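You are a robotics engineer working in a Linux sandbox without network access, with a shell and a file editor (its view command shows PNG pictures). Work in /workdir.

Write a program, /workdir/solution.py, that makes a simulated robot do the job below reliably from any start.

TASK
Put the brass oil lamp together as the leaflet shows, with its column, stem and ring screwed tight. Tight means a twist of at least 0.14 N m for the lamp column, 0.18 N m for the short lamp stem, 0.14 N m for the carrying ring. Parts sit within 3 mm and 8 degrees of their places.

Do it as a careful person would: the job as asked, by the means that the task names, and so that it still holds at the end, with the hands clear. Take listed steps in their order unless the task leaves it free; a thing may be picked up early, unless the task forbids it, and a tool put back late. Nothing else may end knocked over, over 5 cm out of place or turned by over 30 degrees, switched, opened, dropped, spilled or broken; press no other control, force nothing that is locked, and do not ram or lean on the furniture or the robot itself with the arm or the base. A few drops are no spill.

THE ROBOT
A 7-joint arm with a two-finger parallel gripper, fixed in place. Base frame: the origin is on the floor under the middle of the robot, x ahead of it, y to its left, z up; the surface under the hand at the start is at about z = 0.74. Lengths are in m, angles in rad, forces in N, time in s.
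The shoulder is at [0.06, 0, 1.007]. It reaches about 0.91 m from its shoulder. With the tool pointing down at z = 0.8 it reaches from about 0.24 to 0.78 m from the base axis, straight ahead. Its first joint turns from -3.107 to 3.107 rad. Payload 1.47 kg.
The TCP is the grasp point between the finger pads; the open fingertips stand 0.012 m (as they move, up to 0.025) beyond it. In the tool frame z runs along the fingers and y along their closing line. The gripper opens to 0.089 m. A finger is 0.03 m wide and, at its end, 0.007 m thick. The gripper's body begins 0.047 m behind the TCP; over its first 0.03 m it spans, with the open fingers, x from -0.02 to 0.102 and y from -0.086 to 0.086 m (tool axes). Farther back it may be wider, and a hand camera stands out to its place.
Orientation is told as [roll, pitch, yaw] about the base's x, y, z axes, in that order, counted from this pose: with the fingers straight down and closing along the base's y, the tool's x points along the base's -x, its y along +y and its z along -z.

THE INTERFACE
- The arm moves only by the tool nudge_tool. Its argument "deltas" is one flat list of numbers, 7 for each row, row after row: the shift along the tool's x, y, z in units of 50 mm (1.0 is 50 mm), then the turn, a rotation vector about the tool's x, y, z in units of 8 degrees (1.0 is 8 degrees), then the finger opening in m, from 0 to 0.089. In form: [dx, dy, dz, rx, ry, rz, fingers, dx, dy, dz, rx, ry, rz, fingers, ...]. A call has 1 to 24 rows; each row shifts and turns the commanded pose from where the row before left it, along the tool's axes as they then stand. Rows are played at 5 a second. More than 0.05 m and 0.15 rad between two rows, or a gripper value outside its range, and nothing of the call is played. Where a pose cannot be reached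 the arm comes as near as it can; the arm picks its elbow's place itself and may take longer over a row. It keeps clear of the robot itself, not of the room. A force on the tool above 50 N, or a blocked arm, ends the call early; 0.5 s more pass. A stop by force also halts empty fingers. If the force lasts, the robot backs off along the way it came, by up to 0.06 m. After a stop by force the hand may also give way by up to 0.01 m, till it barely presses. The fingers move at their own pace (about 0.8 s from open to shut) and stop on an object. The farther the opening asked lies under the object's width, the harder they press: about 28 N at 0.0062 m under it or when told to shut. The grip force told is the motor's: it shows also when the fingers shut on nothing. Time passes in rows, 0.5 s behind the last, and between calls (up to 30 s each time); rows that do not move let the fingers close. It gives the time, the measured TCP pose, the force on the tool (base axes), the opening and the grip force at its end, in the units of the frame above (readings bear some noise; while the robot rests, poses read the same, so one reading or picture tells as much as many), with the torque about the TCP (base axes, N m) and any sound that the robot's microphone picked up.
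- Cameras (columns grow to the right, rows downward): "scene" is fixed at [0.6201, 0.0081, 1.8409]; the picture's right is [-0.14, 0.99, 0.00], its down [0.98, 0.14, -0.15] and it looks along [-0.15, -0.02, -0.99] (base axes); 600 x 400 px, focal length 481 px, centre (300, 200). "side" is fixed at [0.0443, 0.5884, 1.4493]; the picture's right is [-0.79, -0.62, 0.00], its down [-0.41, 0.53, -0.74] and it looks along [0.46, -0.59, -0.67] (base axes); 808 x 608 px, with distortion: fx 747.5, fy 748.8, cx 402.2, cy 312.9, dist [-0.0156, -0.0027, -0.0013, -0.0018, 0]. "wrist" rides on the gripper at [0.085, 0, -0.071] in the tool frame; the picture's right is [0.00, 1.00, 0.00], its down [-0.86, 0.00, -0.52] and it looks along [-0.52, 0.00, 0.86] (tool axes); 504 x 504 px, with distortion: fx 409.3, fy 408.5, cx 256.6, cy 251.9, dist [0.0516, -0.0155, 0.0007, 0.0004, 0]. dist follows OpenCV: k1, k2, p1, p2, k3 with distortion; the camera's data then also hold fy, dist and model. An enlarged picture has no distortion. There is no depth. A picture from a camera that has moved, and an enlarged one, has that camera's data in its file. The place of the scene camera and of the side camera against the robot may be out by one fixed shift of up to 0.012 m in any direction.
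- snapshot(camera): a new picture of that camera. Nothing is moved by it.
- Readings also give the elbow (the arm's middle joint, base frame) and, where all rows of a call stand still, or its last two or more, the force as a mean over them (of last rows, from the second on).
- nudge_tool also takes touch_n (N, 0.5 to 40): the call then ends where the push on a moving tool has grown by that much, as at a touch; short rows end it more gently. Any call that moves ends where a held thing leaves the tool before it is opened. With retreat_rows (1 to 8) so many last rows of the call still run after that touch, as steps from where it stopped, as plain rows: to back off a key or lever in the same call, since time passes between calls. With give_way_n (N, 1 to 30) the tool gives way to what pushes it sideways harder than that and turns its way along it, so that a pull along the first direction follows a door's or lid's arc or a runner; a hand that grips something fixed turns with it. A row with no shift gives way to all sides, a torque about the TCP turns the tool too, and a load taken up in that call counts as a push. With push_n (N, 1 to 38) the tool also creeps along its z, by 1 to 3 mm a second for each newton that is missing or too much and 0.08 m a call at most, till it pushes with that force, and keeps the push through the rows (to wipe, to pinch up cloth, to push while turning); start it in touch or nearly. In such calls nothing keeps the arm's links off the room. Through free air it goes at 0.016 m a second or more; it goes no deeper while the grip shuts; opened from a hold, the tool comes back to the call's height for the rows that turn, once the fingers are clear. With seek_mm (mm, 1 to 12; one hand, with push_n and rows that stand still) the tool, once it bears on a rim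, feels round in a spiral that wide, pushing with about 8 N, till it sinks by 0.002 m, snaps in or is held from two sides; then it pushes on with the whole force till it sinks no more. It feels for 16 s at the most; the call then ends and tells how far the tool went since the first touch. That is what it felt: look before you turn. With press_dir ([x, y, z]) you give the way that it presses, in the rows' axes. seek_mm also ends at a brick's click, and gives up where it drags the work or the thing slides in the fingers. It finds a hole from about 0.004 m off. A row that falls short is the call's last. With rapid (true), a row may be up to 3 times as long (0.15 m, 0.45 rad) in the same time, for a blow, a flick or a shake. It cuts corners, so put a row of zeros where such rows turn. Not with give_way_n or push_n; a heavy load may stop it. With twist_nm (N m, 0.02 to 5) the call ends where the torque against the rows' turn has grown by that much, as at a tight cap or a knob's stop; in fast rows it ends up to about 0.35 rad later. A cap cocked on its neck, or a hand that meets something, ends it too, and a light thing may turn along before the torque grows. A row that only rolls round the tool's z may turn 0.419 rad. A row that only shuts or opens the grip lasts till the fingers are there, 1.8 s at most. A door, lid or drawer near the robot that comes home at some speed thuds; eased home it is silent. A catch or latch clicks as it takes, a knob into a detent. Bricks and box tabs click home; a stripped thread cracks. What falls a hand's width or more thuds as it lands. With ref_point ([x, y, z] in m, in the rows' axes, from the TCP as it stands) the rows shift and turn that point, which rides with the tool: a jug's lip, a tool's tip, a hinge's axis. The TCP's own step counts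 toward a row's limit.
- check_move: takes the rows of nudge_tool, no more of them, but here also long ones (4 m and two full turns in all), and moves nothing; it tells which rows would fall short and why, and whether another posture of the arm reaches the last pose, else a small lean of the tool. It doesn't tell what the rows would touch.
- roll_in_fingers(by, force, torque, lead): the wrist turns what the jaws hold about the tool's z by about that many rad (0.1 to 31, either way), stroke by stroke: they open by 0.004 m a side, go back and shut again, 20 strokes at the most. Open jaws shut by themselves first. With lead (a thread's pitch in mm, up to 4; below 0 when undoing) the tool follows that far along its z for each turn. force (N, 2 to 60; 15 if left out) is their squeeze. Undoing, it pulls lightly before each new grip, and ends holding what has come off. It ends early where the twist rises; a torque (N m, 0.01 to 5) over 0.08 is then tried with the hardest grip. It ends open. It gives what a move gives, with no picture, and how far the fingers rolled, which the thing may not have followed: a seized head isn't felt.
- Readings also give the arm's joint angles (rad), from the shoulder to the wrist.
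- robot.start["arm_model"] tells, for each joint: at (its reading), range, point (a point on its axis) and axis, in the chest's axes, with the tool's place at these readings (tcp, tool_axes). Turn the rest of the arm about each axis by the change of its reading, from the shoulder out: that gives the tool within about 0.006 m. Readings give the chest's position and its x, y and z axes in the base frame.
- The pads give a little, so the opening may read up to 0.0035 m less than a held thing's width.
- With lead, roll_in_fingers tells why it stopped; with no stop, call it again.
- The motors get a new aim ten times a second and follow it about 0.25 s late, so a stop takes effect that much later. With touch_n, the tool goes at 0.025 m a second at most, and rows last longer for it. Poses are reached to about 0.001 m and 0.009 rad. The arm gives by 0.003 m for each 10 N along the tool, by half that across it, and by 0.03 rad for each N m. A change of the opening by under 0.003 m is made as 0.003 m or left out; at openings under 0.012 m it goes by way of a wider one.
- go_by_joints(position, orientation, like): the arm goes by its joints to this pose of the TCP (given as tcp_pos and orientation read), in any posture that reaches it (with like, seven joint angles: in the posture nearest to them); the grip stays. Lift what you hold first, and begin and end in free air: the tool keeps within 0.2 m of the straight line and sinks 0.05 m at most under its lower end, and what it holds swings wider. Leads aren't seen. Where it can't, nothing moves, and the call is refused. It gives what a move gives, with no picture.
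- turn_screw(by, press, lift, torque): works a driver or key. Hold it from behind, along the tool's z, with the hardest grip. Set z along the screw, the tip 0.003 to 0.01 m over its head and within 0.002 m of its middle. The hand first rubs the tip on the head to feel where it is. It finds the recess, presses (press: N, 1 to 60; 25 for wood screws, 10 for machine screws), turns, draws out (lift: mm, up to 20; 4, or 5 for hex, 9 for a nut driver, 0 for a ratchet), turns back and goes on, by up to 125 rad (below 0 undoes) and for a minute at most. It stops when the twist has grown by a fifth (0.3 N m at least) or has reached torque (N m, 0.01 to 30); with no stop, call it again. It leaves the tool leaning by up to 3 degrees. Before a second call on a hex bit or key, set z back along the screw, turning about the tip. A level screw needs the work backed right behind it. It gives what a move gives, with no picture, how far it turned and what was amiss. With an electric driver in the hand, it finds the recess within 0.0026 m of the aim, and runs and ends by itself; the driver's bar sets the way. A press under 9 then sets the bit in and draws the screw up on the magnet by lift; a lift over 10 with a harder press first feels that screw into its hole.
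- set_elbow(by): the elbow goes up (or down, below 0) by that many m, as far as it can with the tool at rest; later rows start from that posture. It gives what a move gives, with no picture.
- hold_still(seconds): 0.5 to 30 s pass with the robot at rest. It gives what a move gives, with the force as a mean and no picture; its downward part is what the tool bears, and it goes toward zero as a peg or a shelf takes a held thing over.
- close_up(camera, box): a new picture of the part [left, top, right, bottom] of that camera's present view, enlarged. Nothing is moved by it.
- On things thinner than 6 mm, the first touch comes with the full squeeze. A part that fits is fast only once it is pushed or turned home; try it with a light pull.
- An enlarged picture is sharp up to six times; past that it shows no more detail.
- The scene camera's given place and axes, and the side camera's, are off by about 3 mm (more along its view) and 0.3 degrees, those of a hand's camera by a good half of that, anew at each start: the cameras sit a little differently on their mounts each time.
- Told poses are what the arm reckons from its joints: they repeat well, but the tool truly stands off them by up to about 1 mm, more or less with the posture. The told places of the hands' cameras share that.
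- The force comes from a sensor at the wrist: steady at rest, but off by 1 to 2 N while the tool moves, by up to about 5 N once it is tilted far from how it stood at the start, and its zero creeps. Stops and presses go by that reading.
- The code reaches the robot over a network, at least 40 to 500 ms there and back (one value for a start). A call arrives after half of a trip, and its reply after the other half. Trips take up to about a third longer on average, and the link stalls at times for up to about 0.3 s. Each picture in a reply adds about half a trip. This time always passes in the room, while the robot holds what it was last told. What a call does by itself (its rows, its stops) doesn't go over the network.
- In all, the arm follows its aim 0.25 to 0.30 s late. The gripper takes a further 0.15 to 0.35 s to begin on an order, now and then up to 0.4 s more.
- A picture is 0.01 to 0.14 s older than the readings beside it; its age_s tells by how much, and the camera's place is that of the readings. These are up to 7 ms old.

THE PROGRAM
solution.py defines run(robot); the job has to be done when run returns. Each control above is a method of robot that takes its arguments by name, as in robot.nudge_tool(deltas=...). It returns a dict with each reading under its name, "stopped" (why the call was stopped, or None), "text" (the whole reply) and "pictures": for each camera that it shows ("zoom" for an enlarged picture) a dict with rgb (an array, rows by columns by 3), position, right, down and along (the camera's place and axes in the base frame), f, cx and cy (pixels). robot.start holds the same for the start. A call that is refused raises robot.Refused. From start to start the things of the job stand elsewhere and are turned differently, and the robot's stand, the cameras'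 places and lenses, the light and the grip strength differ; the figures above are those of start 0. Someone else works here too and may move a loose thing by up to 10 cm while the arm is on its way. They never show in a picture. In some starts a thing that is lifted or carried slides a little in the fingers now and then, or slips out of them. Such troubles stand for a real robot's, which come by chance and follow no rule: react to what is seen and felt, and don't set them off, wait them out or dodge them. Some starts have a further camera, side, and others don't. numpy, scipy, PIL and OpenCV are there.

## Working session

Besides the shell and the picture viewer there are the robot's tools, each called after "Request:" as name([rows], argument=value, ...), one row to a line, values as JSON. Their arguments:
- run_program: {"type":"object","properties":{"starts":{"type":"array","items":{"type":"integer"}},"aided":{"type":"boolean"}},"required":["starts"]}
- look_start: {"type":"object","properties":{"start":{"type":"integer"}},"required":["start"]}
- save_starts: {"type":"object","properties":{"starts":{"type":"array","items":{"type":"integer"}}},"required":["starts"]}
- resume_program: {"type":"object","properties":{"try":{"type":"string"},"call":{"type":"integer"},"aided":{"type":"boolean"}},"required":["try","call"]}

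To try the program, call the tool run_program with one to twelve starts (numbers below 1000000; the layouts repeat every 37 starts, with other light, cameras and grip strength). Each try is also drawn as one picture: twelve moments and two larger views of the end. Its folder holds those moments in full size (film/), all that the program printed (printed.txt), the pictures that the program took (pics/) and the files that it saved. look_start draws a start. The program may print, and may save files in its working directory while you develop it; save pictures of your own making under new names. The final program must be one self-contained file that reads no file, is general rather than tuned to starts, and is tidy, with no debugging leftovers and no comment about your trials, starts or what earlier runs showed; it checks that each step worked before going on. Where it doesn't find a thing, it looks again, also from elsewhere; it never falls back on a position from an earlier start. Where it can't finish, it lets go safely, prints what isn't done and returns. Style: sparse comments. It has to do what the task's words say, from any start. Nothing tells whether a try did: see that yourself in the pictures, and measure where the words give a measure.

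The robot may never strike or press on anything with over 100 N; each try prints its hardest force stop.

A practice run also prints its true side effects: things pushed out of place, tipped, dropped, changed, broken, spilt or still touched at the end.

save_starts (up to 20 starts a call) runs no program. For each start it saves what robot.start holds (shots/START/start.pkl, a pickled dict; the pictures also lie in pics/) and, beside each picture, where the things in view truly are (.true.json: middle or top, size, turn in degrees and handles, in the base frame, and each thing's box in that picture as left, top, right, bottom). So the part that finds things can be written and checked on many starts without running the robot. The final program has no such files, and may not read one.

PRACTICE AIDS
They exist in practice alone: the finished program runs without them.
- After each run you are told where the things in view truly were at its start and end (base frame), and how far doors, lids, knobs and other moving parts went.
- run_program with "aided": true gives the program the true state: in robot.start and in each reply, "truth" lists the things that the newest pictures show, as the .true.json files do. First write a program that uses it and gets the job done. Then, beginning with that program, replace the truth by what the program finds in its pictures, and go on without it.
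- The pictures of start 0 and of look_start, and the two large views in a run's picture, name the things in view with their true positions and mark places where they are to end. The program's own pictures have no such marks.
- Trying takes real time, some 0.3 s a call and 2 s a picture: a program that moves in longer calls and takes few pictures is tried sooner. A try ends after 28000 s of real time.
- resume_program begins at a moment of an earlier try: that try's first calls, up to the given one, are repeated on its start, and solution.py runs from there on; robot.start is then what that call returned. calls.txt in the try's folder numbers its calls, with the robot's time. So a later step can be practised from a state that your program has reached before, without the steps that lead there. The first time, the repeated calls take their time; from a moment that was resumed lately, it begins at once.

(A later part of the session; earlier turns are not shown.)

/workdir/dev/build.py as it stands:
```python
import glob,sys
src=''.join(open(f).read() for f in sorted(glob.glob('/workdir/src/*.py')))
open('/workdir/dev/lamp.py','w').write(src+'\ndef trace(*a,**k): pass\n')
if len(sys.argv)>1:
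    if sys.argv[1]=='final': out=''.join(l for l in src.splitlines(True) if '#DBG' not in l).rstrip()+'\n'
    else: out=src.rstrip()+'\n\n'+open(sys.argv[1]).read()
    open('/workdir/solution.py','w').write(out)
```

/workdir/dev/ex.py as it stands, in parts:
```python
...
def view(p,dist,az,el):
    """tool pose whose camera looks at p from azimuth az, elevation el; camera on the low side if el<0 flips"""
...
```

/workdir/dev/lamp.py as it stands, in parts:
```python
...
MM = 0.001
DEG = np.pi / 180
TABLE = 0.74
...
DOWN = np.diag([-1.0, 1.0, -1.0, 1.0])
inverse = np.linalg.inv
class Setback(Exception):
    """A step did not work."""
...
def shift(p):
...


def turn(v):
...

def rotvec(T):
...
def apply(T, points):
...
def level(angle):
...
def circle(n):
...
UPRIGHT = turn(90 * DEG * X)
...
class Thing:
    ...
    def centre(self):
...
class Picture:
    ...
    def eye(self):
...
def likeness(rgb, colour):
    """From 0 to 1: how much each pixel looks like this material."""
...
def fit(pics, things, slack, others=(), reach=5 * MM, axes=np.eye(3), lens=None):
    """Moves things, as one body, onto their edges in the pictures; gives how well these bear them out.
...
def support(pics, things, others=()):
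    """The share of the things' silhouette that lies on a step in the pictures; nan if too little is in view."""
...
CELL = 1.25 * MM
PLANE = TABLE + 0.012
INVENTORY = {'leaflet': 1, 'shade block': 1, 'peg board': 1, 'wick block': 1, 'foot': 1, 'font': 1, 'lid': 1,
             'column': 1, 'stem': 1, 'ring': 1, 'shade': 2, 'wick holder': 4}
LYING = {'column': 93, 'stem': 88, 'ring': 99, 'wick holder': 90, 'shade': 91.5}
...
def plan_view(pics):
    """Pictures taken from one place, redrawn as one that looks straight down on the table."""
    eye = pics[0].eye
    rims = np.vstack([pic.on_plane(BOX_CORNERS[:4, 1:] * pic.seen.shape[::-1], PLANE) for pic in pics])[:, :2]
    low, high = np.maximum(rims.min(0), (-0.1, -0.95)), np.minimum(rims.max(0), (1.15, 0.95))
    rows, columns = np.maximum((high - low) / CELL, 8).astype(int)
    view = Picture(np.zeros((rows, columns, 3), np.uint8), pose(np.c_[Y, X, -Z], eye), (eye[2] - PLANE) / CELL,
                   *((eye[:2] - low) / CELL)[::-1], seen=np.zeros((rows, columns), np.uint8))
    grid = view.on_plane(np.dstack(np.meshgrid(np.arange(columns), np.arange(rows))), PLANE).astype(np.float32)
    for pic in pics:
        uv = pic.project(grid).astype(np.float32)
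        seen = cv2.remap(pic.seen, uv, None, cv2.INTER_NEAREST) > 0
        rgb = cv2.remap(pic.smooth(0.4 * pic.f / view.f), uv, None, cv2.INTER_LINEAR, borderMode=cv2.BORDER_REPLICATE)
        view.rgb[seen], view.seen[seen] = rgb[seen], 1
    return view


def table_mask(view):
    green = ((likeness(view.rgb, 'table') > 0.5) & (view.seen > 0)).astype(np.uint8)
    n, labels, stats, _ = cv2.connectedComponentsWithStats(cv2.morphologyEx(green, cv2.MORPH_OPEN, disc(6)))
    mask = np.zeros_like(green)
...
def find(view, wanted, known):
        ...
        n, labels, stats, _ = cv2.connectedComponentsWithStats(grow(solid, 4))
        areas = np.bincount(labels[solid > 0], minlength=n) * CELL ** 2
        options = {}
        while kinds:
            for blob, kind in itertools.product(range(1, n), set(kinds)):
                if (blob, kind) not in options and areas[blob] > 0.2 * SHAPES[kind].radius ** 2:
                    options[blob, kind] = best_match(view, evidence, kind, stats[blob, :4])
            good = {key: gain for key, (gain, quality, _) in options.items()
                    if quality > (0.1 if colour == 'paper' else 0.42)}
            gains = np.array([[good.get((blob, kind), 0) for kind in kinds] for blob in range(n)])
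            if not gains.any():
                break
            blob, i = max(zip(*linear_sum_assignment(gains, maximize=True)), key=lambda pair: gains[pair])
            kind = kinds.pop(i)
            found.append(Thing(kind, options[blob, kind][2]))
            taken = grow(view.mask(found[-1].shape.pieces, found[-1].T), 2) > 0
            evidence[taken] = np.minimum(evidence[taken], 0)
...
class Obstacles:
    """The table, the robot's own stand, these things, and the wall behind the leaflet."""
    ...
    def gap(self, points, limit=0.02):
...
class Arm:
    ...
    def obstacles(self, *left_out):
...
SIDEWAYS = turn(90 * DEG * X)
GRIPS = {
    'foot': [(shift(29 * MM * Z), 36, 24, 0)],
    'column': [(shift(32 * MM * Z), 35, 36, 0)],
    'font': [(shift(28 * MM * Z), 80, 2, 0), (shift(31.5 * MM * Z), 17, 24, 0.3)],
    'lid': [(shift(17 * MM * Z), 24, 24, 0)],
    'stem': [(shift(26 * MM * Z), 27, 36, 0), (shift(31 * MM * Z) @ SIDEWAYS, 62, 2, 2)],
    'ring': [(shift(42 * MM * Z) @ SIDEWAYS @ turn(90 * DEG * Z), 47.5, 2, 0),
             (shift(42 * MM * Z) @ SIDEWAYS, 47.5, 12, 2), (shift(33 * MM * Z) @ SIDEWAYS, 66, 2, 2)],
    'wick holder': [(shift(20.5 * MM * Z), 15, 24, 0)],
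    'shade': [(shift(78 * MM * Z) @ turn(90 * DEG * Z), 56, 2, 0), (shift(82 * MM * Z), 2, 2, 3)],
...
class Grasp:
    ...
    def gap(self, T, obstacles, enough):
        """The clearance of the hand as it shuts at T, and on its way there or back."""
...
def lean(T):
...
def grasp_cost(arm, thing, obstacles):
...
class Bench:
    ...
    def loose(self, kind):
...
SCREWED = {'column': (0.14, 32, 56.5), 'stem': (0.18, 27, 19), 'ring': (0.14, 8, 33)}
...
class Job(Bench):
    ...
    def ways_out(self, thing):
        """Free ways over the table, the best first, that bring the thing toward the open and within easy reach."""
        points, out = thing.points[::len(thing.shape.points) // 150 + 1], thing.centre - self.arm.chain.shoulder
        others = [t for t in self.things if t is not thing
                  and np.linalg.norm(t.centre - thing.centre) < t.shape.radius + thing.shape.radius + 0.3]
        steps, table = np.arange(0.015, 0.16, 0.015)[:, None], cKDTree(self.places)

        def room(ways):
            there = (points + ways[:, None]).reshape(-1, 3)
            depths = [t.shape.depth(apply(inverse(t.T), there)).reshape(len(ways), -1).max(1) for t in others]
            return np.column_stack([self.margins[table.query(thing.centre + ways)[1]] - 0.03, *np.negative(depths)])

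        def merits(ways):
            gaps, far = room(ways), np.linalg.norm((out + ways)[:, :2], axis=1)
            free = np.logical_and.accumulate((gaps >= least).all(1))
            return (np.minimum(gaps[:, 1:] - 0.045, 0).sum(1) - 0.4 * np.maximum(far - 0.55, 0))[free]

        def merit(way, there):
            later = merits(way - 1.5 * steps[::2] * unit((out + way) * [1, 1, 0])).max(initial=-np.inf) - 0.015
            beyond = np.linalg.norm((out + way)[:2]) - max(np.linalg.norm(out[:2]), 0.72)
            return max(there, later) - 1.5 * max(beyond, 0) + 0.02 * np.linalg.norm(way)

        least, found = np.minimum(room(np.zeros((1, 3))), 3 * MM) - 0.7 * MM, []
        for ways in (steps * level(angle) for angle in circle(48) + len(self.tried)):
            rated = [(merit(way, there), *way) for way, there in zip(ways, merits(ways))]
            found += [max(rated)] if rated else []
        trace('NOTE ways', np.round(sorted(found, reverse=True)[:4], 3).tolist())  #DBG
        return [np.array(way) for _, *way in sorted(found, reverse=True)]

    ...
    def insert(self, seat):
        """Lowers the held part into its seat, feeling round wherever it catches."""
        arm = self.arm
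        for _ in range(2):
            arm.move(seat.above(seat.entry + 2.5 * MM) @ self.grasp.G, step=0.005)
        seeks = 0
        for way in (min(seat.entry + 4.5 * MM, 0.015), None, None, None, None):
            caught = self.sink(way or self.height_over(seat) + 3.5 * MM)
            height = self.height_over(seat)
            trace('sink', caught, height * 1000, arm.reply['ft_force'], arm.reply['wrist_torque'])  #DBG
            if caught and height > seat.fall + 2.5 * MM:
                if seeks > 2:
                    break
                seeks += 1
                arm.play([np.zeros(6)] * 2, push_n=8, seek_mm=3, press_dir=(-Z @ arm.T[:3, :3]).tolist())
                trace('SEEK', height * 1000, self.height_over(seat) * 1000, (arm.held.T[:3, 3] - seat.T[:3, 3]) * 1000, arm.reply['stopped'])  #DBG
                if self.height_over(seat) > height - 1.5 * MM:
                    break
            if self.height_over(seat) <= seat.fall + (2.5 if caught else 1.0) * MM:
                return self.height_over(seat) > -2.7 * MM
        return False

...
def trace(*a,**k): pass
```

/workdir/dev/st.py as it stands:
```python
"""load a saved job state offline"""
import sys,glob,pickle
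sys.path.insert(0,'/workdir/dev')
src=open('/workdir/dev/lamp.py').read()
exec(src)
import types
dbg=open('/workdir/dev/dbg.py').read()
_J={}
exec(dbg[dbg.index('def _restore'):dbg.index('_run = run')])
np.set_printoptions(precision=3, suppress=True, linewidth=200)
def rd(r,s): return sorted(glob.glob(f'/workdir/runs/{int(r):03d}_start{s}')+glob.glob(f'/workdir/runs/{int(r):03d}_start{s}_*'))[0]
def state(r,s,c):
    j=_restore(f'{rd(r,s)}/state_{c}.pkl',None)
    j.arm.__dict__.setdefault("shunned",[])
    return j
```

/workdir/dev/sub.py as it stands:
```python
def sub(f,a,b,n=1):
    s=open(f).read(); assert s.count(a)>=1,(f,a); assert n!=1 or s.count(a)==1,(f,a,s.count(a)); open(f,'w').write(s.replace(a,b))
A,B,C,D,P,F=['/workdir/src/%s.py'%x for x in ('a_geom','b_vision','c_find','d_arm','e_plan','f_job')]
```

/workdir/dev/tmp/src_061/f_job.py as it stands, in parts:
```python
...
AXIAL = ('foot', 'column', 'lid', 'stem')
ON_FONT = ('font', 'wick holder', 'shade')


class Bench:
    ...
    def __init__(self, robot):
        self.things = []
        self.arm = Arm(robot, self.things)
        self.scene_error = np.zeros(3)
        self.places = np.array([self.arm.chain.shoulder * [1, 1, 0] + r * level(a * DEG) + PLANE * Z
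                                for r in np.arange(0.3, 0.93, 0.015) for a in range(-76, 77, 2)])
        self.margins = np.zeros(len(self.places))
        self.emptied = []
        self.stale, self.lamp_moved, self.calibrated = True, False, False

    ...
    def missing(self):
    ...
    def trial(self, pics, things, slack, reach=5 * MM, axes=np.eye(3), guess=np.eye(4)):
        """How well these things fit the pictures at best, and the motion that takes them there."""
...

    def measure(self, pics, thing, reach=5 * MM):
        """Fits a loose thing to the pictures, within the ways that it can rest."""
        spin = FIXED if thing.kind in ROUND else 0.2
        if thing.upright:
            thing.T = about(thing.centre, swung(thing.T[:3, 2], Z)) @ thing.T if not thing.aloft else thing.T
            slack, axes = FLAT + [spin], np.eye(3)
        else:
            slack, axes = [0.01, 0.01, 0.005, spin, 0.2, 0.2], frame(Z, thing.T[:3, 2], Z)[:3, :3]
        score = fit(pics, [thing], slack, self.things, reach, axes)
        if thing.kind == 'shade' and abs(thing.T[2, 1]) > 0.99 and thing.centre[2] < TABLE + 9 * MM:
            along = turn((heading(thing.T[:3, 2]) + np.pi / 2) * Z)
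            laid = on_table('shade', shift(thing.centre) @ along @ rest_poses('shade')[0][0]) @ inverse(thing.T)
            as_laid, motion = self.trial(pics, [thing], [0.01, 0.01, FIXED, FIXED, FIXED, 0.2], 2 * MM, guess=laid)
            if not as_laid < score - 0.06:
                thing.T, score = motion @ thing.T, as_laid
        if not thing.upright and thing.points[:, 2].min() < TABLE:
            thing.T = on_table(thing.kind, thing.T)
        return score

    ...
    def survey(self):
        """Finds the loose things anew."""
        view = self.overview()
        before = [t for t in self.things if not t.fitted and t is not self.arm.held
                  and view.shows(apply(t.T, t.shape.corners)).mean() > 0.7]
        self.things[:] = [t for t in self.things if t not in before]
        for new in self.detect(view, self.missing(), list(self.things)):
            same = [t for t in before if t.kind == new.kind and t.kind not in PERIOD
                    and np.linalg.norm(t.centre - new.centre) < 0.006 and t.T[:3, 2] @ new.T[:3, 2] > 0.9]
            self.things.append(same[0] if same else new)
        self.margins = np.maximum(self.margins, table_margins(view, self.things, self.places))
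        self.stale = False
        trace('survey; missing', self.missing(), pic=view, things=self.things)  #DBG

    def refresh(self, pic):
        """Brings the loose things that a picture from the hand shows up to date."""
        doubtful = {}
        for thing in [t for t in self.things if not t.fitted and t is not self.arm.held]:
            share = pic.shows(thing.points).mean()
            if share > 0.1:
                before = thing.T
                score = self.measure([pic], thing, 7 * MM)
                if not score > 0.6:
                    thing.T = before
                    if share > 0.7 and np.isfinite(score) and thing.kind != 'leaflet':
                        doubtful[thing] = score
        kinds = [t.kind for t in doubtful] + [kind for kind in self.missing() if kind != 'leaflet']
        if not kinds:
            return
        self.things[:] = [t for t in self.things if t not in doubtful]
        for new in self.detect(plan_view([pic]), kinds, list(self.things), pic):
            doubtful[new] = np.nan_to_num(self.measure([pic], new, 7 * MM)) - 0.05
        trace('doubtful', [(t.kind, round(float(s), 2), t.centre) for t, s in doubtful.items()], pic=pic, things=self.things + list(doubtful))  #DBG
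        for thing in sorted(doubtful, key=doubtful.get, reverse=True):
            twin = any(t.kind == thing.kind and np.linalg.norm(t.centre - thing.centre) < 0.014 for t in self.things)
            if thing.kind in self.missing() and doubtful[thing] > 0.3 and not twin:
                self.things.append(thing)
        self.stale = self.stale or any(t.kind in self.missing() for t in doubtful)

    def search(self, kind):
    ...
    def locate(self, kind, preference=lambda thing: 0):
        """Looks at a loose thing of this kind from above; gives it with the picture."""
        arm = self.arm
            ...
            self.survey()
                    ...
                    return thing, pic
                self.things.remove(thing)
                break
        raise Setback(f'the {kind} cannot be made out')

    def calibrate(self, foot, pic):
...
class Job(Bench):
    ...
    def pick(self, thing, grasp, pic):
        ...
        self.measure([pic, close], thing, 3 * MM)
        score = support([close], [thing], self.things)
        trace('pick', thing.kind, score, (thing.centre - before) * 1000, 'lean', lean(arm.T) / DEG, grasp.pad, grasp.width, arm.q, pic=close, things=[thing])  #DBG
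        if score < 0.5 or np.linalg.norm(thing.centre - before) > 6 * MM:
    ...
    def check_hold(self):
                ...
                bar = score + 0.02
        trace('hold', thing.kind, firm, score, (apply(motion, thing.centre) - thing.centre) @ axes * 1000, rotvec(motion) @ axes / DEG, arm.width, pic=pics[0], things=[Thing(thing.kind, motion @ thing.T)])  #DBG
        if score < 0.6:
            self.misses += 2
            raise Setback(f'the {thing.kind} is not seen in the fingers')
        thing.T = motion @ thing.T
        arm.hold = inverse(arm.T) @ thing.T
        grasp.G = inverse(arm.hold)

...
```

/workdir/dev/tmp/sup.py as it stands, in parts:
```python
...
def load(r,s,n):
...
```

```bash
cd /workdir/dev; python3 - <<'E'
from sub import *
sub(C,'''    """Pictures taken from one place, redrawn as one that looks straight down on the table."""''',
'''    """Pictures taken from one place, redrawn as one that looks straight down on the table, in standard light."""''')
sub(C,'''        view.rgb[seen], view.seen[seen] = rgb[seen], 1
    return view
''','''        view.rgb[seen], view.seen[seen] = rgb[seen], 1
    table = view.rgb[(likeness(view.rgb, 'table') > 0.5) & (view.seen > 0)]
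    if len(table) > 0.05 * view.seen.sum():
        gains = TABLE_COLOUR / (np.median(table, 0) + 1)
        view.rgb = np.clip(view.rgb * np.clip(np.sqrt(gains * gains[1]), 0.7, 1.8), 0, 255).astype(np.uint8)
    return view
''')
sub(C,'''PLANE = TABLE + 0.012
''','''PLANE = TABLE + 0.012
TABLE_COLOUR = np.array([68, 93, 82])
''')
sub(C,"(0.1 if colour == 'paper' else 0.42)","(0.1 if colour == 'paper' else 0.4)")
sub(F,'''ON_FONT = ('font', 'wick holder', 'shade')
''','''ON_FONT = ('font', 'wick holder', 'shade')
HUBS = {'font': (np.eye(4), 7 * DEG), 'ring': (shift(42 * MM * Z) @ UPRIGHT, 18 * DEG)}
''')
sub(F,'''        self.emptied = []
''','''        self.emptied, self.refuted = [], []
''')
sub(F,'''    def measure(self, pics, thing, reach=5 * MM):
''','''    def unwind(self, pics, thing, score, slack, axes):
        """A fit may catch only the round body of the font or the ring; tries other turns, and gives the best score."""
        if thing.kind in HUBS and score > 0.4:
            hub, step = HUBS[thing.kind]
            start, bar = thing.T, score + 0.06
            for n in sorted(range(-10, 11), key=abs)[1:]:
                if score > 0.8:
                    break
                guess = start @ hub @ turn(n * step * Z) @ inverse(thing.T @ hub)
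                turned, motion = self.trial(pics, [thing], slack, 5 * MM, axes, guess)
                if turned > bar:
                    thing.T, score, bar = motion @ thing.T, turned, turned
        return score

    def measure(self, pics, thing, reach=5 * MM):
''')
sub(F,'''        score = fit(pics, [thing], slack, self.things, reach, axes)
        if thing.kind == 'shade' and abs''','''        score = self.unwind(pics, thing, fit(pics, [thing], slack, self.things, reach, axes), slack, axes)
        if thing.kind == 'shade' and abs''')
sub(F,'''        """Finds the loose things anew."""''','''        """Finds the loose things anew. What the hand's camera has shown counts for more than this distant view."""''')
sub(F,'''            self.things.append(same[0] if same else new)
''','''            if sum(t.kind == new.kind and np.linalg.norm(t.centre - new.centre) < 0.015 for t in self.refuted) < 2:
                self.things.append(same[0] if same else new)
        for old in before:
            if old.kind in self.missing() and Obstacles(self.things).gap(old.centre[None] + 0.005 * Z) > 0.012:
                self.things.append(old)
''')
sub(F,'''        self.things[:] = [t for t in self.things if t not in doubtful]
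''','''        known = list(doubtful)
        self.things[:] = [t for t in self.things if t not in known]
''')
sub(F,'''        self.stale = self.stale or any(t.kind in self.missing() for t in doubtful)
''','''        gone = [t for t in known if t not in self.things and t.kind in self.missing()]
        self.refuted, self.stale = self.refuted + gone, self.stale or bool(gone)
''')
sub(F,'''                self.things.remove(thing)
                break
''','''                self.things.remove(thing)
                self.refuted.append(thing)
                break
''')
sub(F,'''        score = support([close], [thing], self.things)
''','''        score = fit([close], [thing], [MM, MM, 0.3 * MM] + [0.004] * 3, self.things, 2 * MM)
''')
sub(F,'''        trace('hold', thing.kind, firm, score, (apply(motion, thing.centre) - thing.centre) @ axes * 1000, rotvec(motion) @ axes / DEG, arm.width, pic=pics[0], things=[Thing(thing.kind, motion @ thing.T)])  #DBG
        if score < 0.6:
            self.misses += 2
            raise Setback(f'the {thing.kind} is not seen in the fingers')
        thing.T = motion @ thing.T
''','''        was = Thing(thing.kind, thing.T)  #DBG
        thing.T = motion @ thing.T
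        score = self.unwind(pics, thing, score, [MM] * 3 + [0.05] * 3, axes)
        trace('hold', thing.kind, firm, score, (thing.centre - was.centre) @ axes * 1000, rotvec(thing.T @ inverse(was.T)) @ axes / DEG, arm.width, pic=pics[0], things=[thing])  #DBG
        if score < 0.6:
            thing.T, self.misses = arm.T @ arm.hold, self.misses + 2
            raise Setback(f'the {thing.kind} is not seen in the fingers')
''')
E
grep -n "old.centre" ../src/f_job.py
```

```text
125:            if old.kind in self.missing() and Obstacles(self.things).gap(old.centre[None] + 0.005 * Z) > 0.012:
```

```bash
cd /workdir/dev; python3 - <<'E'
from sub import *
sub(F,"Obstacles(self.things).gap(old.centre[None] + 0.005 * Z) > 0.012:","Obstacles(self.things).tree.query(old.centre)[0] > 0.012:")
sub(F,'''        """Free ways over the table, the best first, that bring the thing toward the open and within easy reach."""
''','''        """Free ways over the table, the best first, that bring the thing toward the open and within easy reach.

        A thing that leans on a block could take it along, so it is drawn off the block, and only a short way.
        """
''')
sub(F,'''        def merits(ways):
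''','''        def overlap(way):
            return max([0] + [(t.shape.corners.max(0) - abs(apply(inverse(t.T), points + way)))[:, :2].min(1).max()
                              for t in others if t.shape.colour == 'wood'])

        def merits(ways):
''')
sub(F,"return max(there, later) - 1.5 * max(beyond, 0) + 0.02 * np.linalg.norm(way)","return max(there, later) - 1.5 * max(beyond, 0) - 8 * overlap(way) + 0.02 * np.linalg.norm(way)")
sub(F,"for ways in (steps * level(angle) for angle in circle(48) + len(self.tried)):","for ways in (steps[:3 if overlap(0) > 2 * MM else None] * level(a) for a in circle(48) + len(self.tried)):")
E
cd ..; python3 dev/build.py dev/dbg.py; ls runs/061_start22/state_* | sort -t_ -k3 -n | head -5; grep -a "vet\|drag\|ways\|locate ring" runs/058_start48/trace.txt | cut -c1-200; cd dev; cat > tmp/t22.py <<'E'
import sys; sys.path.insert(0,'/workdir/dev'); sys.path.insert(0,'/workdir/dev/tmp')
from sup import *
import st,time
st.trace=lambda *a,**k: print('   ',*a)
j=state(61,22,34)
p,sh,al=load(61,22,3)
ring=j.loose('ring')[0];ring.T=sh[0].T
for t in j.things:
    for a in al:
        if a.kind==t.kind and np.linalg.norm(a.centre-t.centre)<0.03 and t is not ring: t.T=a.T
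t0=time.time();print(j.measure([p],ring),ring.centre,lean(ring.T@DOWN)/DEG,time.time()-t0)
ob=j.arm.obstacles(ring)
print('cost',grasp_cost(j.arm,ring,ob))
j.ways_out(ring)
st.GRIPS['ring'].append((shift(7.5*MM*Z),21.8,24,2))
print('cost collar',grasp_cost(j.arm,ring,ob))
p,sh,al=load(61,22,29);p.cluttered=True;t=sh[0];j.things[:]=[t]
s=support([p],[t]);T0=t.T;t0=time.time();print(s,j.unwind([p],t,s,[MM]*3+[0.05]*3,p.tool[:3,:3]),rotvec(t.T@inverse(T0))/DEG,(t.T-T0)[:3,3]*1000,time.time()-t0)
E
python3 tmp/t22.py
```

```text
runs/061_start22/state_0.pkl
runs/061_start22/state_34.pkl
runs/061_start22/state_42.pkl
runs/061_start22/state_46.pkl
runs/061_start22/state_52.pkl
  63.0 c37 locate ring 0.9096 [ 0.583 -0.412  0.76 ] 98.89 #4
  63.0 c37 NOTE vet ring [ 0.583 -0.412  0.76 ] 4.097 4.097 
  70.3 c40 locate ring 0.9178 [ 0.583 -0.412  0.759] 97.59 #6
  70.3 c40 NOTE vet ring [ 0.583 -0.412  0.759] inf inf 
  91.8 c43 locate ring 0.9269 [ 0.583 -0.412  0.759] 97.69 #7
  91.8 c43 NOTE vet ring [ 0.583 -0.412  0.759] 3.18 3.18 
 443.6 c234 locate ring 0.9335 [ 0.583 -0.412  0.759] 97.45 #36
 456.7 c236 NOTE drag ring [ 0.567 -0.412  0.772] [-0.107 -0.055  0.   ] 0.2865 
 464.8 c238 dragged [-0.2  0.1 -0.4] [ 0.46  -0.467  0.765] 
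 473.4 c245 locate ring 0.9435 [ 0.567 -0.416  0.756] 89.12 #38
 485.5 c247 NOTE drag ring [ 0.559 -0.419  0.759] [-0.092 -0.076  0.   ] 0.2562 
 493.3 c249 dragged [ 0.  -0.3  0.1] [ 0.466 -0.495  0.768] 
 498.9 c254 locate ring 0.8629 [ 0.51  -0.458  0.748] 98.29 #40
0.854947 [ 0.491 -0.504  0.755] 112.88317852715707 0.18438935279846191
cost inf
    NOTE ways [[-0.106, 0.032, -0.032, 0.0], [-0.109, 0.036, -0.027, 0.0], [-0.111, 0.039, -0.023, 0.0], [-0.113, 0.042, -0.017, 0.0]]
cost collar 5.69668364371305
0.5814174 0.894554 [ 0.031  0.124 -7.5  ] [-0.161 -0.037 -0.094] 0.15574288368225098
```

```bash
cd /workdir/dev; python3 - <<'E'
from sub import *
sub(P,'''             (shift(42 * MM * Z) @ SIDEWAYS, 47.5, 12, 2), (shift(33 * MM * Z) @ SIDEWAYS, 66, 2, 2)],
''','''             (shift(42 * MM * Z) @ SIDEWAYS, 47.5, 12, 2), (shift(33 * MM * Z) @ SIDEWAYS, 66, 2, 2),
             (shift(7.5 * MM * Z), 21.8, 24, 2.5)],
''')
E
cd ..; python3 dev/build.py dev/dbg.py; awk '$1>120 && $1<292' runs/061_start21/trace.txt | grep -av -- "-- $\|twist 0.04" | cut -c1-200; awk 'length>120 && !/#DBG/' src/*.py
```

```text
 129.9 c80 SEEK 2.519 0.1432 [-2.821 -4.012  0.143] None 
 151.7 c91 stopped: stopped in row 5: the torque grew by the amount asked; the commanded pose is now the measu [ 1.3  1.4 -0.2] [-0.08  0.02 -0.03] 
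 151.7 c91 twist 5.486 1.407 [-0.08  0.02 -0.03] [ 1.3  1.4 -0.2] [436.3 358.8 856.1] 0.0316 -1.323 
 190.4 c122 NOTE tight column False 0.189 -0.01 [0.04 0.03 0.04 0.04 0.04 0.03 0.04 0.05 0.05 0.04 0.04 0.05 0.04 0.04 0.05 0.04 0.03 0.02 0.04 0.03 0.02 0.01 0.04 0.04 0.03 0.02] 
 202.4 c128 twist 5.493 5.489 [0.19 0.04 0.01] [-0.8  3.7 -0.2] [436.9 365.6 854.4] 0.0308 2.545 
 211.7 c133 stopped: stopped in row 3: the torque grew by the amount asked; the commanded pose is now the measu [-0.3 -0.6  0.1] [-0.02 -0.06  0.02] 
 211.7 c133 twist 5.341 0.382 [-0.02 -0.06  0.02] [-0.3 -0.6  0.1] [437.9 363.2 855.5] 0.0316 -2.171 
 250.0 c164 NOTE tight column False 0.189 0.01 [ 0.02  0.03  0.02  0.01  0.01  0.03  0.02  0.03  0.02 -0.02  0.01  0.02  0.02  0.02 -0.02  0.02  0.    0.03  0.02  0.02  0.    0.01  0.03  0.04  0.04  0
 262.2 c170 twist 5.523 5.517 [-0.01 -0.09  0.01] [-2.2 -1.2  2.2] [436.5 365.  854.1] 0.0316 2.545 
 274.2 c175 stopped: stopped in row 14: the torque grew by the amount asked; the commanded pose is now the meas [-0.2 -1.4 -0.6] [-0.02 -0.07 -0.09] 
 274.2 c175 twist 5.371 4.011 [-0.02 -0.07 -0.09] [-0.2 -1.4 -0.6] [435.1 364.2 852.6] 0.0316 1.279 
 289.1 c187 NOTE tight column True 0.189 -0.01 [0.12 0.13 0.16 0.18 0.2  0.23 0.21] 
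```

```bash
cd /workdir; for d in runs/058* runs/060* runs/061*; do echo "== $d"; awk '/ target /{k=kind} / pick /{kind=$4} / sink |SEEK/ && (kind=="column"||kind=="stem"||kind=="ring") {printf "%s %s %s %s | ", kind,$3,$4,$5} END{print ""}' $d/trace.txt; done; awk '$1>112 && $1<131' runs/061_start21/trace.txt | cut -c1-220
```

```text
== runs/058_start38
column sink True 0.5029 | stem sink True 0.0961 | ring sink True 8.351 | ring SEEK 8.351 0.2098 | 
== runs/058_start40
column sink True 8.015 | column SEEK 8.015 -0.2125 | stem sink True -0.2108 | 
== runs/058_start41
column sink True 1.221 | stem sink True 8.628 | stem SEEK 8.628 1.164 | ring sink True 6.866 | ring SEEK 6.866 -0.9528 | 
== runs/058_start42
column sink True 8.212 | column SEEK 8.212 -0.8673 | stem sink True -0.08956 | ring sink True -0.3749 | 
== runs/058_start47
column sink True 0.07961 | stem sink True 7.244 | stem SEEK 7.244 -0.3795 | ring sink True -0.03954 | 
== runs/058_start48
column sink True 0.5757 | stem sink True 8.473 | stem SEEK 8.473 0.235 | ring sink True 0.1402 | 
== runs/060_start43
column sink True -0.08164 | stem sink True 7.897 | stem SEEK 7.897 -0.2524 | ring sink True 0.2809 | 
== runs/060_start45
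column sink True 1.192 | stem sink True 9.715 | stem SEEK 9.715 1.3 | ring sink True 0.4724 | 
== runs/060_start53
column sink True 0.4436 | stem sink True 7.795 | stem SEEK 7.795 -0.2478 | ring sink False 0.05528 | 
== runs/060_start55
column sink True 0.3757 | stem sink True 6.966 | stem SEEK 6.966 0.05328 | ring sink True -0.4715 | 
== runs/060_start77
column sink True 0.2846 | stem sink True 7.092 | stem SEEK 7.092 -0.4414 | ring sink True -0.2718 | 
== runs/060_start85
column sink True 0.9855 | stem sink True 9.054 | stem SEEK 9.054 -0.2812 | ring sink True 0.2219 | 
== runs/061_start20
column sink True 1.235 | stem sink True 8.538 | stem SEEK 8.538 0.8472 | ring sink True 0.8195 | 
== runs/061_start21
column sink True 2.519 | column SEEK 2.519 0.1432 | stem sink True 1.044 | ring sink True -0.7139 | 
== runs/061_start22
column sink True -0.1105 | stem sink True 7.431 | stem SEEK 7.431 -0.8528 | ring sink True -1.745 | 
== runs/061_start23
column sink True 0.8398 | stem sink True 0.02083 | ring sink True 0.2718 | 
== runs/061_start24
column sink True 0.8184 | stem sink True 0.05854 | ring sink True 0.2236 | 
== runs/061_start25
column sink True -0.03877 | stem sink True 9.682 | stem SEEK 9.682 1.292 | ring sink True 1.586 | 
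 112.7 c79 stopped: stopped in row 9: the force on the tool changed by as much as was asked; the commanded pos [-0.4 -0.5 -3.4] [ 0.04 -0.02  0.08] 
 112.7 c79 sink True 2.519 [-0.4 -0.5 -3.4] [ 0.04 -0.02  0.08] 
 129.9 c80 SEEK 2.519 0.1432 [-2.821 -4.012  0.143] None 
```

```bash
cd /workdir/dev; python3 - <<'E'
from sub import *
sub(F,'''        seeks = 0
        for way in''','''        seeks, slack = 0, (4.5 if arm.held.kind in SCREWED else 2.5) * MM
        for way in''')
sub(F,"if caught and height > seat.fall + 2.5 * MM:","if caught and height > seat.fall + slack:")
sub(F,"seat.fall + (2.5 if caught else 1.0) * MM:","seat.fall + (slack if caught else MM):")
E
cd ..; python3 dev/build.py dev/dbg.py; cd dev; python3 tsurvey.py 43 2>&1 | awk '{ if ($2!=16 || $4!="[]") print; n++ } END {print n}'
```

```text
048_start7 15 6.2 ['ring:9.000']
061_start20 14 5.4 []
35
```

Request:
run_program(starts=[22,20,48,59,44])

```text
start 22: the program ran to its end; ended at 936 s after 612 calls; force stops 0; side effects: none; picture: runs/062_start22/film.png
truly, at the start (base frame, m): lamp foot middle [0.357, -0.158, 0.762], turned -14.0 degrees; four-beaked oil font middle [0.319, 0.034, 0.758], turned -96.0 degrees; wick holder middle [0.604, 0.006, 0.758], turned 125.0 degrees; wick holder middle [0.607, -0.031, 0.758], turned 83.0 degrees; wick holder middle [0.413, 0.149, 0.758], turned -41.0 degrees; wick holder middle [0.492, -0.16, 0.758], turned 39.0 degrees; font lid middle [0.464, 0.298, 0.75], turned 60.0 degrees; lamp shade middle [0.379, -0.38, 0.793], turned -97.0 degrees; lamp shade middle [0.368, -0.469, 0.793], turned -97.0 degrees; lamp column middle [0.552, -0.407, 0.756], turned 4.0 degrees; short lamp stem middle [0.369, -0.301,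 0.753], turned -133.0 degrees; carrying ring middle [0.492, -0.502, 0.755], turned 98.0 degrees; wick block middle [0.54, 0.08, 0.749], turned -90.0 degrees
truly, at the end (base frame, m): lamp foot middle [0.35, -0.157, 0.762], turned -31.0 degrees; four-beaked oil font middle [0.349, -0.157, 0.85], turned -141.0 degrees; wick holder middle [0.357, -0.08, 0.875], turned 102.0 degrees; wick holder middle [0.271, -0.148, 0.875], turned 13.0 degrees; wick holder middle [0.341, -0.234, 0.875], turned -147.0 degrees; wick holder middle [0.426, -0.166, 0.875], turned 39.0 degrees; font lid middle [0.35, -0.157, 0.876], turned -30.0 degrees; lamp shade middle [0.401, -0.116, 0.9], turned -51.0 degrees; lamp shade middle [0.297, -0.198, 0.9], turned 129.0 degrees; lamp column middle [0.35, -0.157, 0.835], turned -19.0 degrees; short lamp stem middle [0.35, -0.157, 0.917], turned 5.0 degrees; carrying ring middle [0.35, -0.157, 0.969], turned 175.0 degrees; shade block middle [0.374, -0.424, 0.751], turned -97.0 degrees
The column is tight at 0.23 N m.
Setback: the stem slipped out of the fingers.
The stem is tight at 0.36 N m.
The ring is tight at 0.28 N m.
Setback: the shade has shifted in the fingers.

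start 20: the program ran to its end; ended at 1048 s after 644 calls; force stops 0; side effects: none; picture: runs/062_start20/film.png
truly, at the start (base frame, m): lamp foot middle [0.54, 0.397, 0.762], turned -124.0 degrees; four-beaked oil font middle [0.281, 0.329, 0.758], turned 154.0 degrees; wick holder middle [0.29, 0.479, 0.758], turned -28.0 degrees; wick holder middle [0.479, 0.517, 0.758], turned 42.0 degrees; wick holder middle [0.394, 0.466, 0.758], turned -101.0 degrees; wick holder middle [0.403, 0.647, 0.758], turned -85.0 degrees; font lid middle [0.014, 0.666, 0.75], turned -166.0 degrees; lamp shade middle [0.565, 0.192, 0.793], turned -57.0 degrees; lamp shade middle [0.614, 0.117, 0.793], turned -57.0 degrees; lamp column middle [0.672, 0.338, 0.755], turned -130.0 degrees; short lamp stem middle [0.543, 0.135, 0.759], turned -84.0 degrees; carrying ring middle [0.722, 0.024, 0.748], turned 28.0 degrees; wick block middle [0.29, 0.615, 0.749], turned -45.0 degrees
truly, at the end (base frame, m): lamp foot middle [0.54, 0.397, 0.762], turned -124.0 degrees; four-beaked oil font middle [0.54, 0.396, 0.85], turned 158.0 degrees; wick holder middle [0.467, 0.366, 0.875], turned -52.0 degrees; wick holder middle [0.57, 0.324, 0.875], turned 22.0 degrees; wick holder middle [0.509, 0.468, 0.875], turned -102.0 degrees; wick holder middle [0.612, 0.426, 0.875], turned 0.0 degrees; font lid middle [0.54, 0.396, 0.876], turned 156.0 degrees; lamp shade middle [0.601, 0.372, 0.9], turned -112.0 degrees; lamp shade middle [0.479, 0.421, 0.9], turned 68.0 degrees; lamp column middle [0.54, 0.397, 0.835], turned 150.0 degrees; short lamp stem middle [0.54, 0.397, 0.917], turned -42.0 degrees; carrying ring middle [0.54, 0.397, 0.969], turned 36.0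 degrees; shade block middle [0.589, 0.154, 0.751], turned -57.0 degrees; peg board middle [0.679, 0.184, 0.751], turned -45.0 degrees
The column is tight at 0.24 N m.
Setback: the stem has shifted in the fingers.
The stem is tight at 0.35 N m.
The ring is tight at 0.32 N m.
Setback: the shade has shifted in the fingers.

start 48: the program ran to its end; ended at 1009 s after 562 calls; force stops 0; side effects: none; picture: runs/062_start48/film.png
truly, at the start (base frame, m): lamp foot middle [0.401, -0.22, 0.762], turned 26.0 degrees; four-beaked oil font middle [0.43, 0.03, 0.758], turned -90.0 degrees; wick holder middle [0.314, 0.183, 0.758], turned -110.0 degrees; wick holder middle [0.643, 0.06, 0.758], turned -159.0 degrees; wick holder middle [0.45, -0.078, 0.758], turned -108.0 degrees; wick holder middle [0.648, -0.246, 0.758], turned 116.0 degrees; font lid middle [0.462, 0.163, 0.75], turned -85.0 degrees; lamp shade middle [0.42, -0.38, 0.793], turned -117.0 degrees; lamp shade middle [0.38, -0.46, 0.793], turned -117.0 degrees; lamp column middle [0.648, -0.107, 0.756], turned -41.0 degrees; short lamp stem middle [0.67, -0.344, 0.754], turned 28.0 degrees; carrying ring middle [0.584, -0.411, 0.76], turned 92.0 degrees; wick block middle [0.59, 0.08, 0.749], turned -90.0 degrees
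truly, at the end (base frame, m): lamp foot middle [0.469, -0.174, 0.762], turned 23.0 degrees; four-beaked oil font middle [0.469, -0.174, 0.85], turned -127.0 degrees; wick holder middle [0.458, -0.097, 0.875], turned -157.0 degrees; wick holder middle [0.479, -0.252, 0.875], turned -166.0 degrees; wick holder middle [0.546, -0.164, 0.875], turned -115.0 degrees; wick holder middle [0.392, -0.185, 0.875], turned 58.0 degrees; font lid middle [0.469, -0.174, 0.876], turned -138.0 degrees; lamp shade middle [0.509, -0.122, 0.9], turned -37.0 degrees; lamp shade middle [0.429, -0.227, 0.9], turned 143.0 degrees; lamp column middle [0.469, -0.174, 0.835], turned 65.0 degrees; short lamp stem middle [0.469, -0.174, 0.917], turned -14.0 degrees; carrying ring middle [0.469, -0.174, 0.969], turned -17.0 degrees; shade block middle [0.4, -0.42, 0.751], turned -117.0 degrees
Setback: the foot was not seen from all round.
The column is tight at 0.23 N m.
The stem is tight at 0.35 N m.
The ring is tight at 0.39 N m.
Setback: the wick holder slipped out of the fingers.

start 59: the program ran to its end; ended at 984 s after 518 calls; force stops 0; side effects: none; picture: runs/062_start59/film.png
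truly, at the start (base frame, m): lamp foot middle [0.357, -0.158, 0.762], turned -14.0 degrees; four-beaked oil font middle [0.319, 0.034, 0.758], turned -96.0 degrees; wick holder middle [0.604, 0.006, 0.758], turned 125.0 degrees; wick holder middle [0.607, -0.031, 0.758], turned 83.0 degrees; wick holder middle [0.413, 0.149, 0.758], turned -41.0 degrees; wick holder middle [0.492, -0.16, 0.758], turned 39.0 degrees; font lid middle [0.464, 0.298, 0.75], turned 60.0 degrees; lamp shade middle [0.379, -0.38, 0.793], turned -97.0 degrees; lamp shade middle [0.368, -0.469, 0.793], turned -97.0 degrees; lamp column middle [0.552, -0.407, 0.756], turned 4.0 degrees; short lamp stem middle [0.369, -0.301, 0.753], turned -133.0 degrees; carrying ring middle [0.492, -0.502, 0.755], turned 98.0 degrees; wick block middle [0.54, 0.08, 0.749], turned -90.0 degrees
truly, at the end (base frame, m): lamp foot middle [0.358, -0.158, 0.762], turned -16.0 degrees; four-beaked oil font middle [0.358, -0.158, 0.85], turned -129.0 degrees; wick holder middle [0.35, -0.08, 0.875], turned 115.0 degrees; wick holder middle [0.28, -0.166, 0.875], turned -14.0 degrees; wick holder middle [0.435, -0.15, 0.875], turned -167.0 degrees; wick holder middle [0.365, -0.235, 0.875], turned 5.0 degrees; font lid middle [0.358, -0.158, 0.876], turned -17.0 degrees; lamp shade middle [0.4, -0.107, 0.9], turned -39.0 degrees; lamp shade middle [0.316, -0.209, 0.9], turned 141.0 degrees; lamp column middle [0.358, -0.158, 0.835], turned -7.0 degrees; short lamp stem middle [0.358, -0.158, 0.917], turned -74.0 degrees; carrying ring middle [0.358, -0.158, 0.969], turned -140.0 degrees; shade block middle [0.374, -0.424, 0.751], turned -97.0 degrees
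The column is tight at 0.24 N m.
Setback: the stem has shifted in the fingers.
The stem is tight at 0.33 N m.
The ring is tight at 0.31 N m.

start 44: the program ran to its end; ended at 940 s after 540 calls; force stops 0; side effects: none; picture: runs/062_start44/film.png
truly, at the start (base frame, m): lamp foot middle [0.508, 0.101, 0.762], turned 56.0 degrees; four-beaked oil font middle [0.292, 0.401, 0.758], turned -13.0 degrees; wick holder middle [0.442, 0.249, 0.758], turned 72.0 degrees; wick holder middle [0.41, 0.321, 0.758], turned -169.0 degrees; wick holder middle [0.128, 0.578, 0.758], turned -73.0 degrees; wick holder middle [0.243, 0.617, 0.758], turned -52.0 degrees; font lid middle [0.442, 0.654, 0.75], turned -110.0 degrees; lamp shade middle [0.622, 0.021, 0.793], turned -45.0 degrees; lamp shade middle [0.685, -0.044, 0.793], turned -45.0 degrees; lamp column middle [0.553, 0.26, 0.756], turned -119.0 degrees; short lamp stem middle [0.553, -0.022, 0.753], turned -64.0 degrees; carrying ring middle [0.868, 0.094, 0.748], turned -15.0 degrees; shade block middle [0.653, -0.011, 0.751], turned -45.0 degrees
truly, at the end (base frame, m): lamp foot middle [0.509, 0.101, 0.762], turned 56.0 degrees; four-beaked oil font middle [0.508, 0.101, 0.85], turned -81.0 degrees; wick holder middle [0.444, 0.147, 0.875], turned 50.0 degrees; wick holder middle [0.572, 0.056, 0.875], turned 149.0 degrees; wick holder middle [0.554, 0.165, 0.875], turned -173.0 degrees; wick holder middle [0.462, 0.037, 0.875], turned -128.0 degrees; font lid middle [0.509, 0.101, 0.876], turned -148.0 degrees; lamp shade middle [0.498, 0.167, 0.9], turned 9.0 degrees; lamp shade middle [0.519, 0.035, 0.9], turned -171.0 degrees; lamp column middle [0.509, 0.101,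 0.835], turned 71.0 degrees; short lamp stem middle [0.509, 0.101, 0.917], turned 65.0 degrees; carrying ring middle [0.509, 0.101, 0.969], turned 22.0 degrees; shade block middle [0.653, -0.012, 0.751], turned -45.0 degrees
The column is tight at 0.23 N m.
The stem is tight at 0.31 N m.
The ring is tight at 0.33 N m.
```

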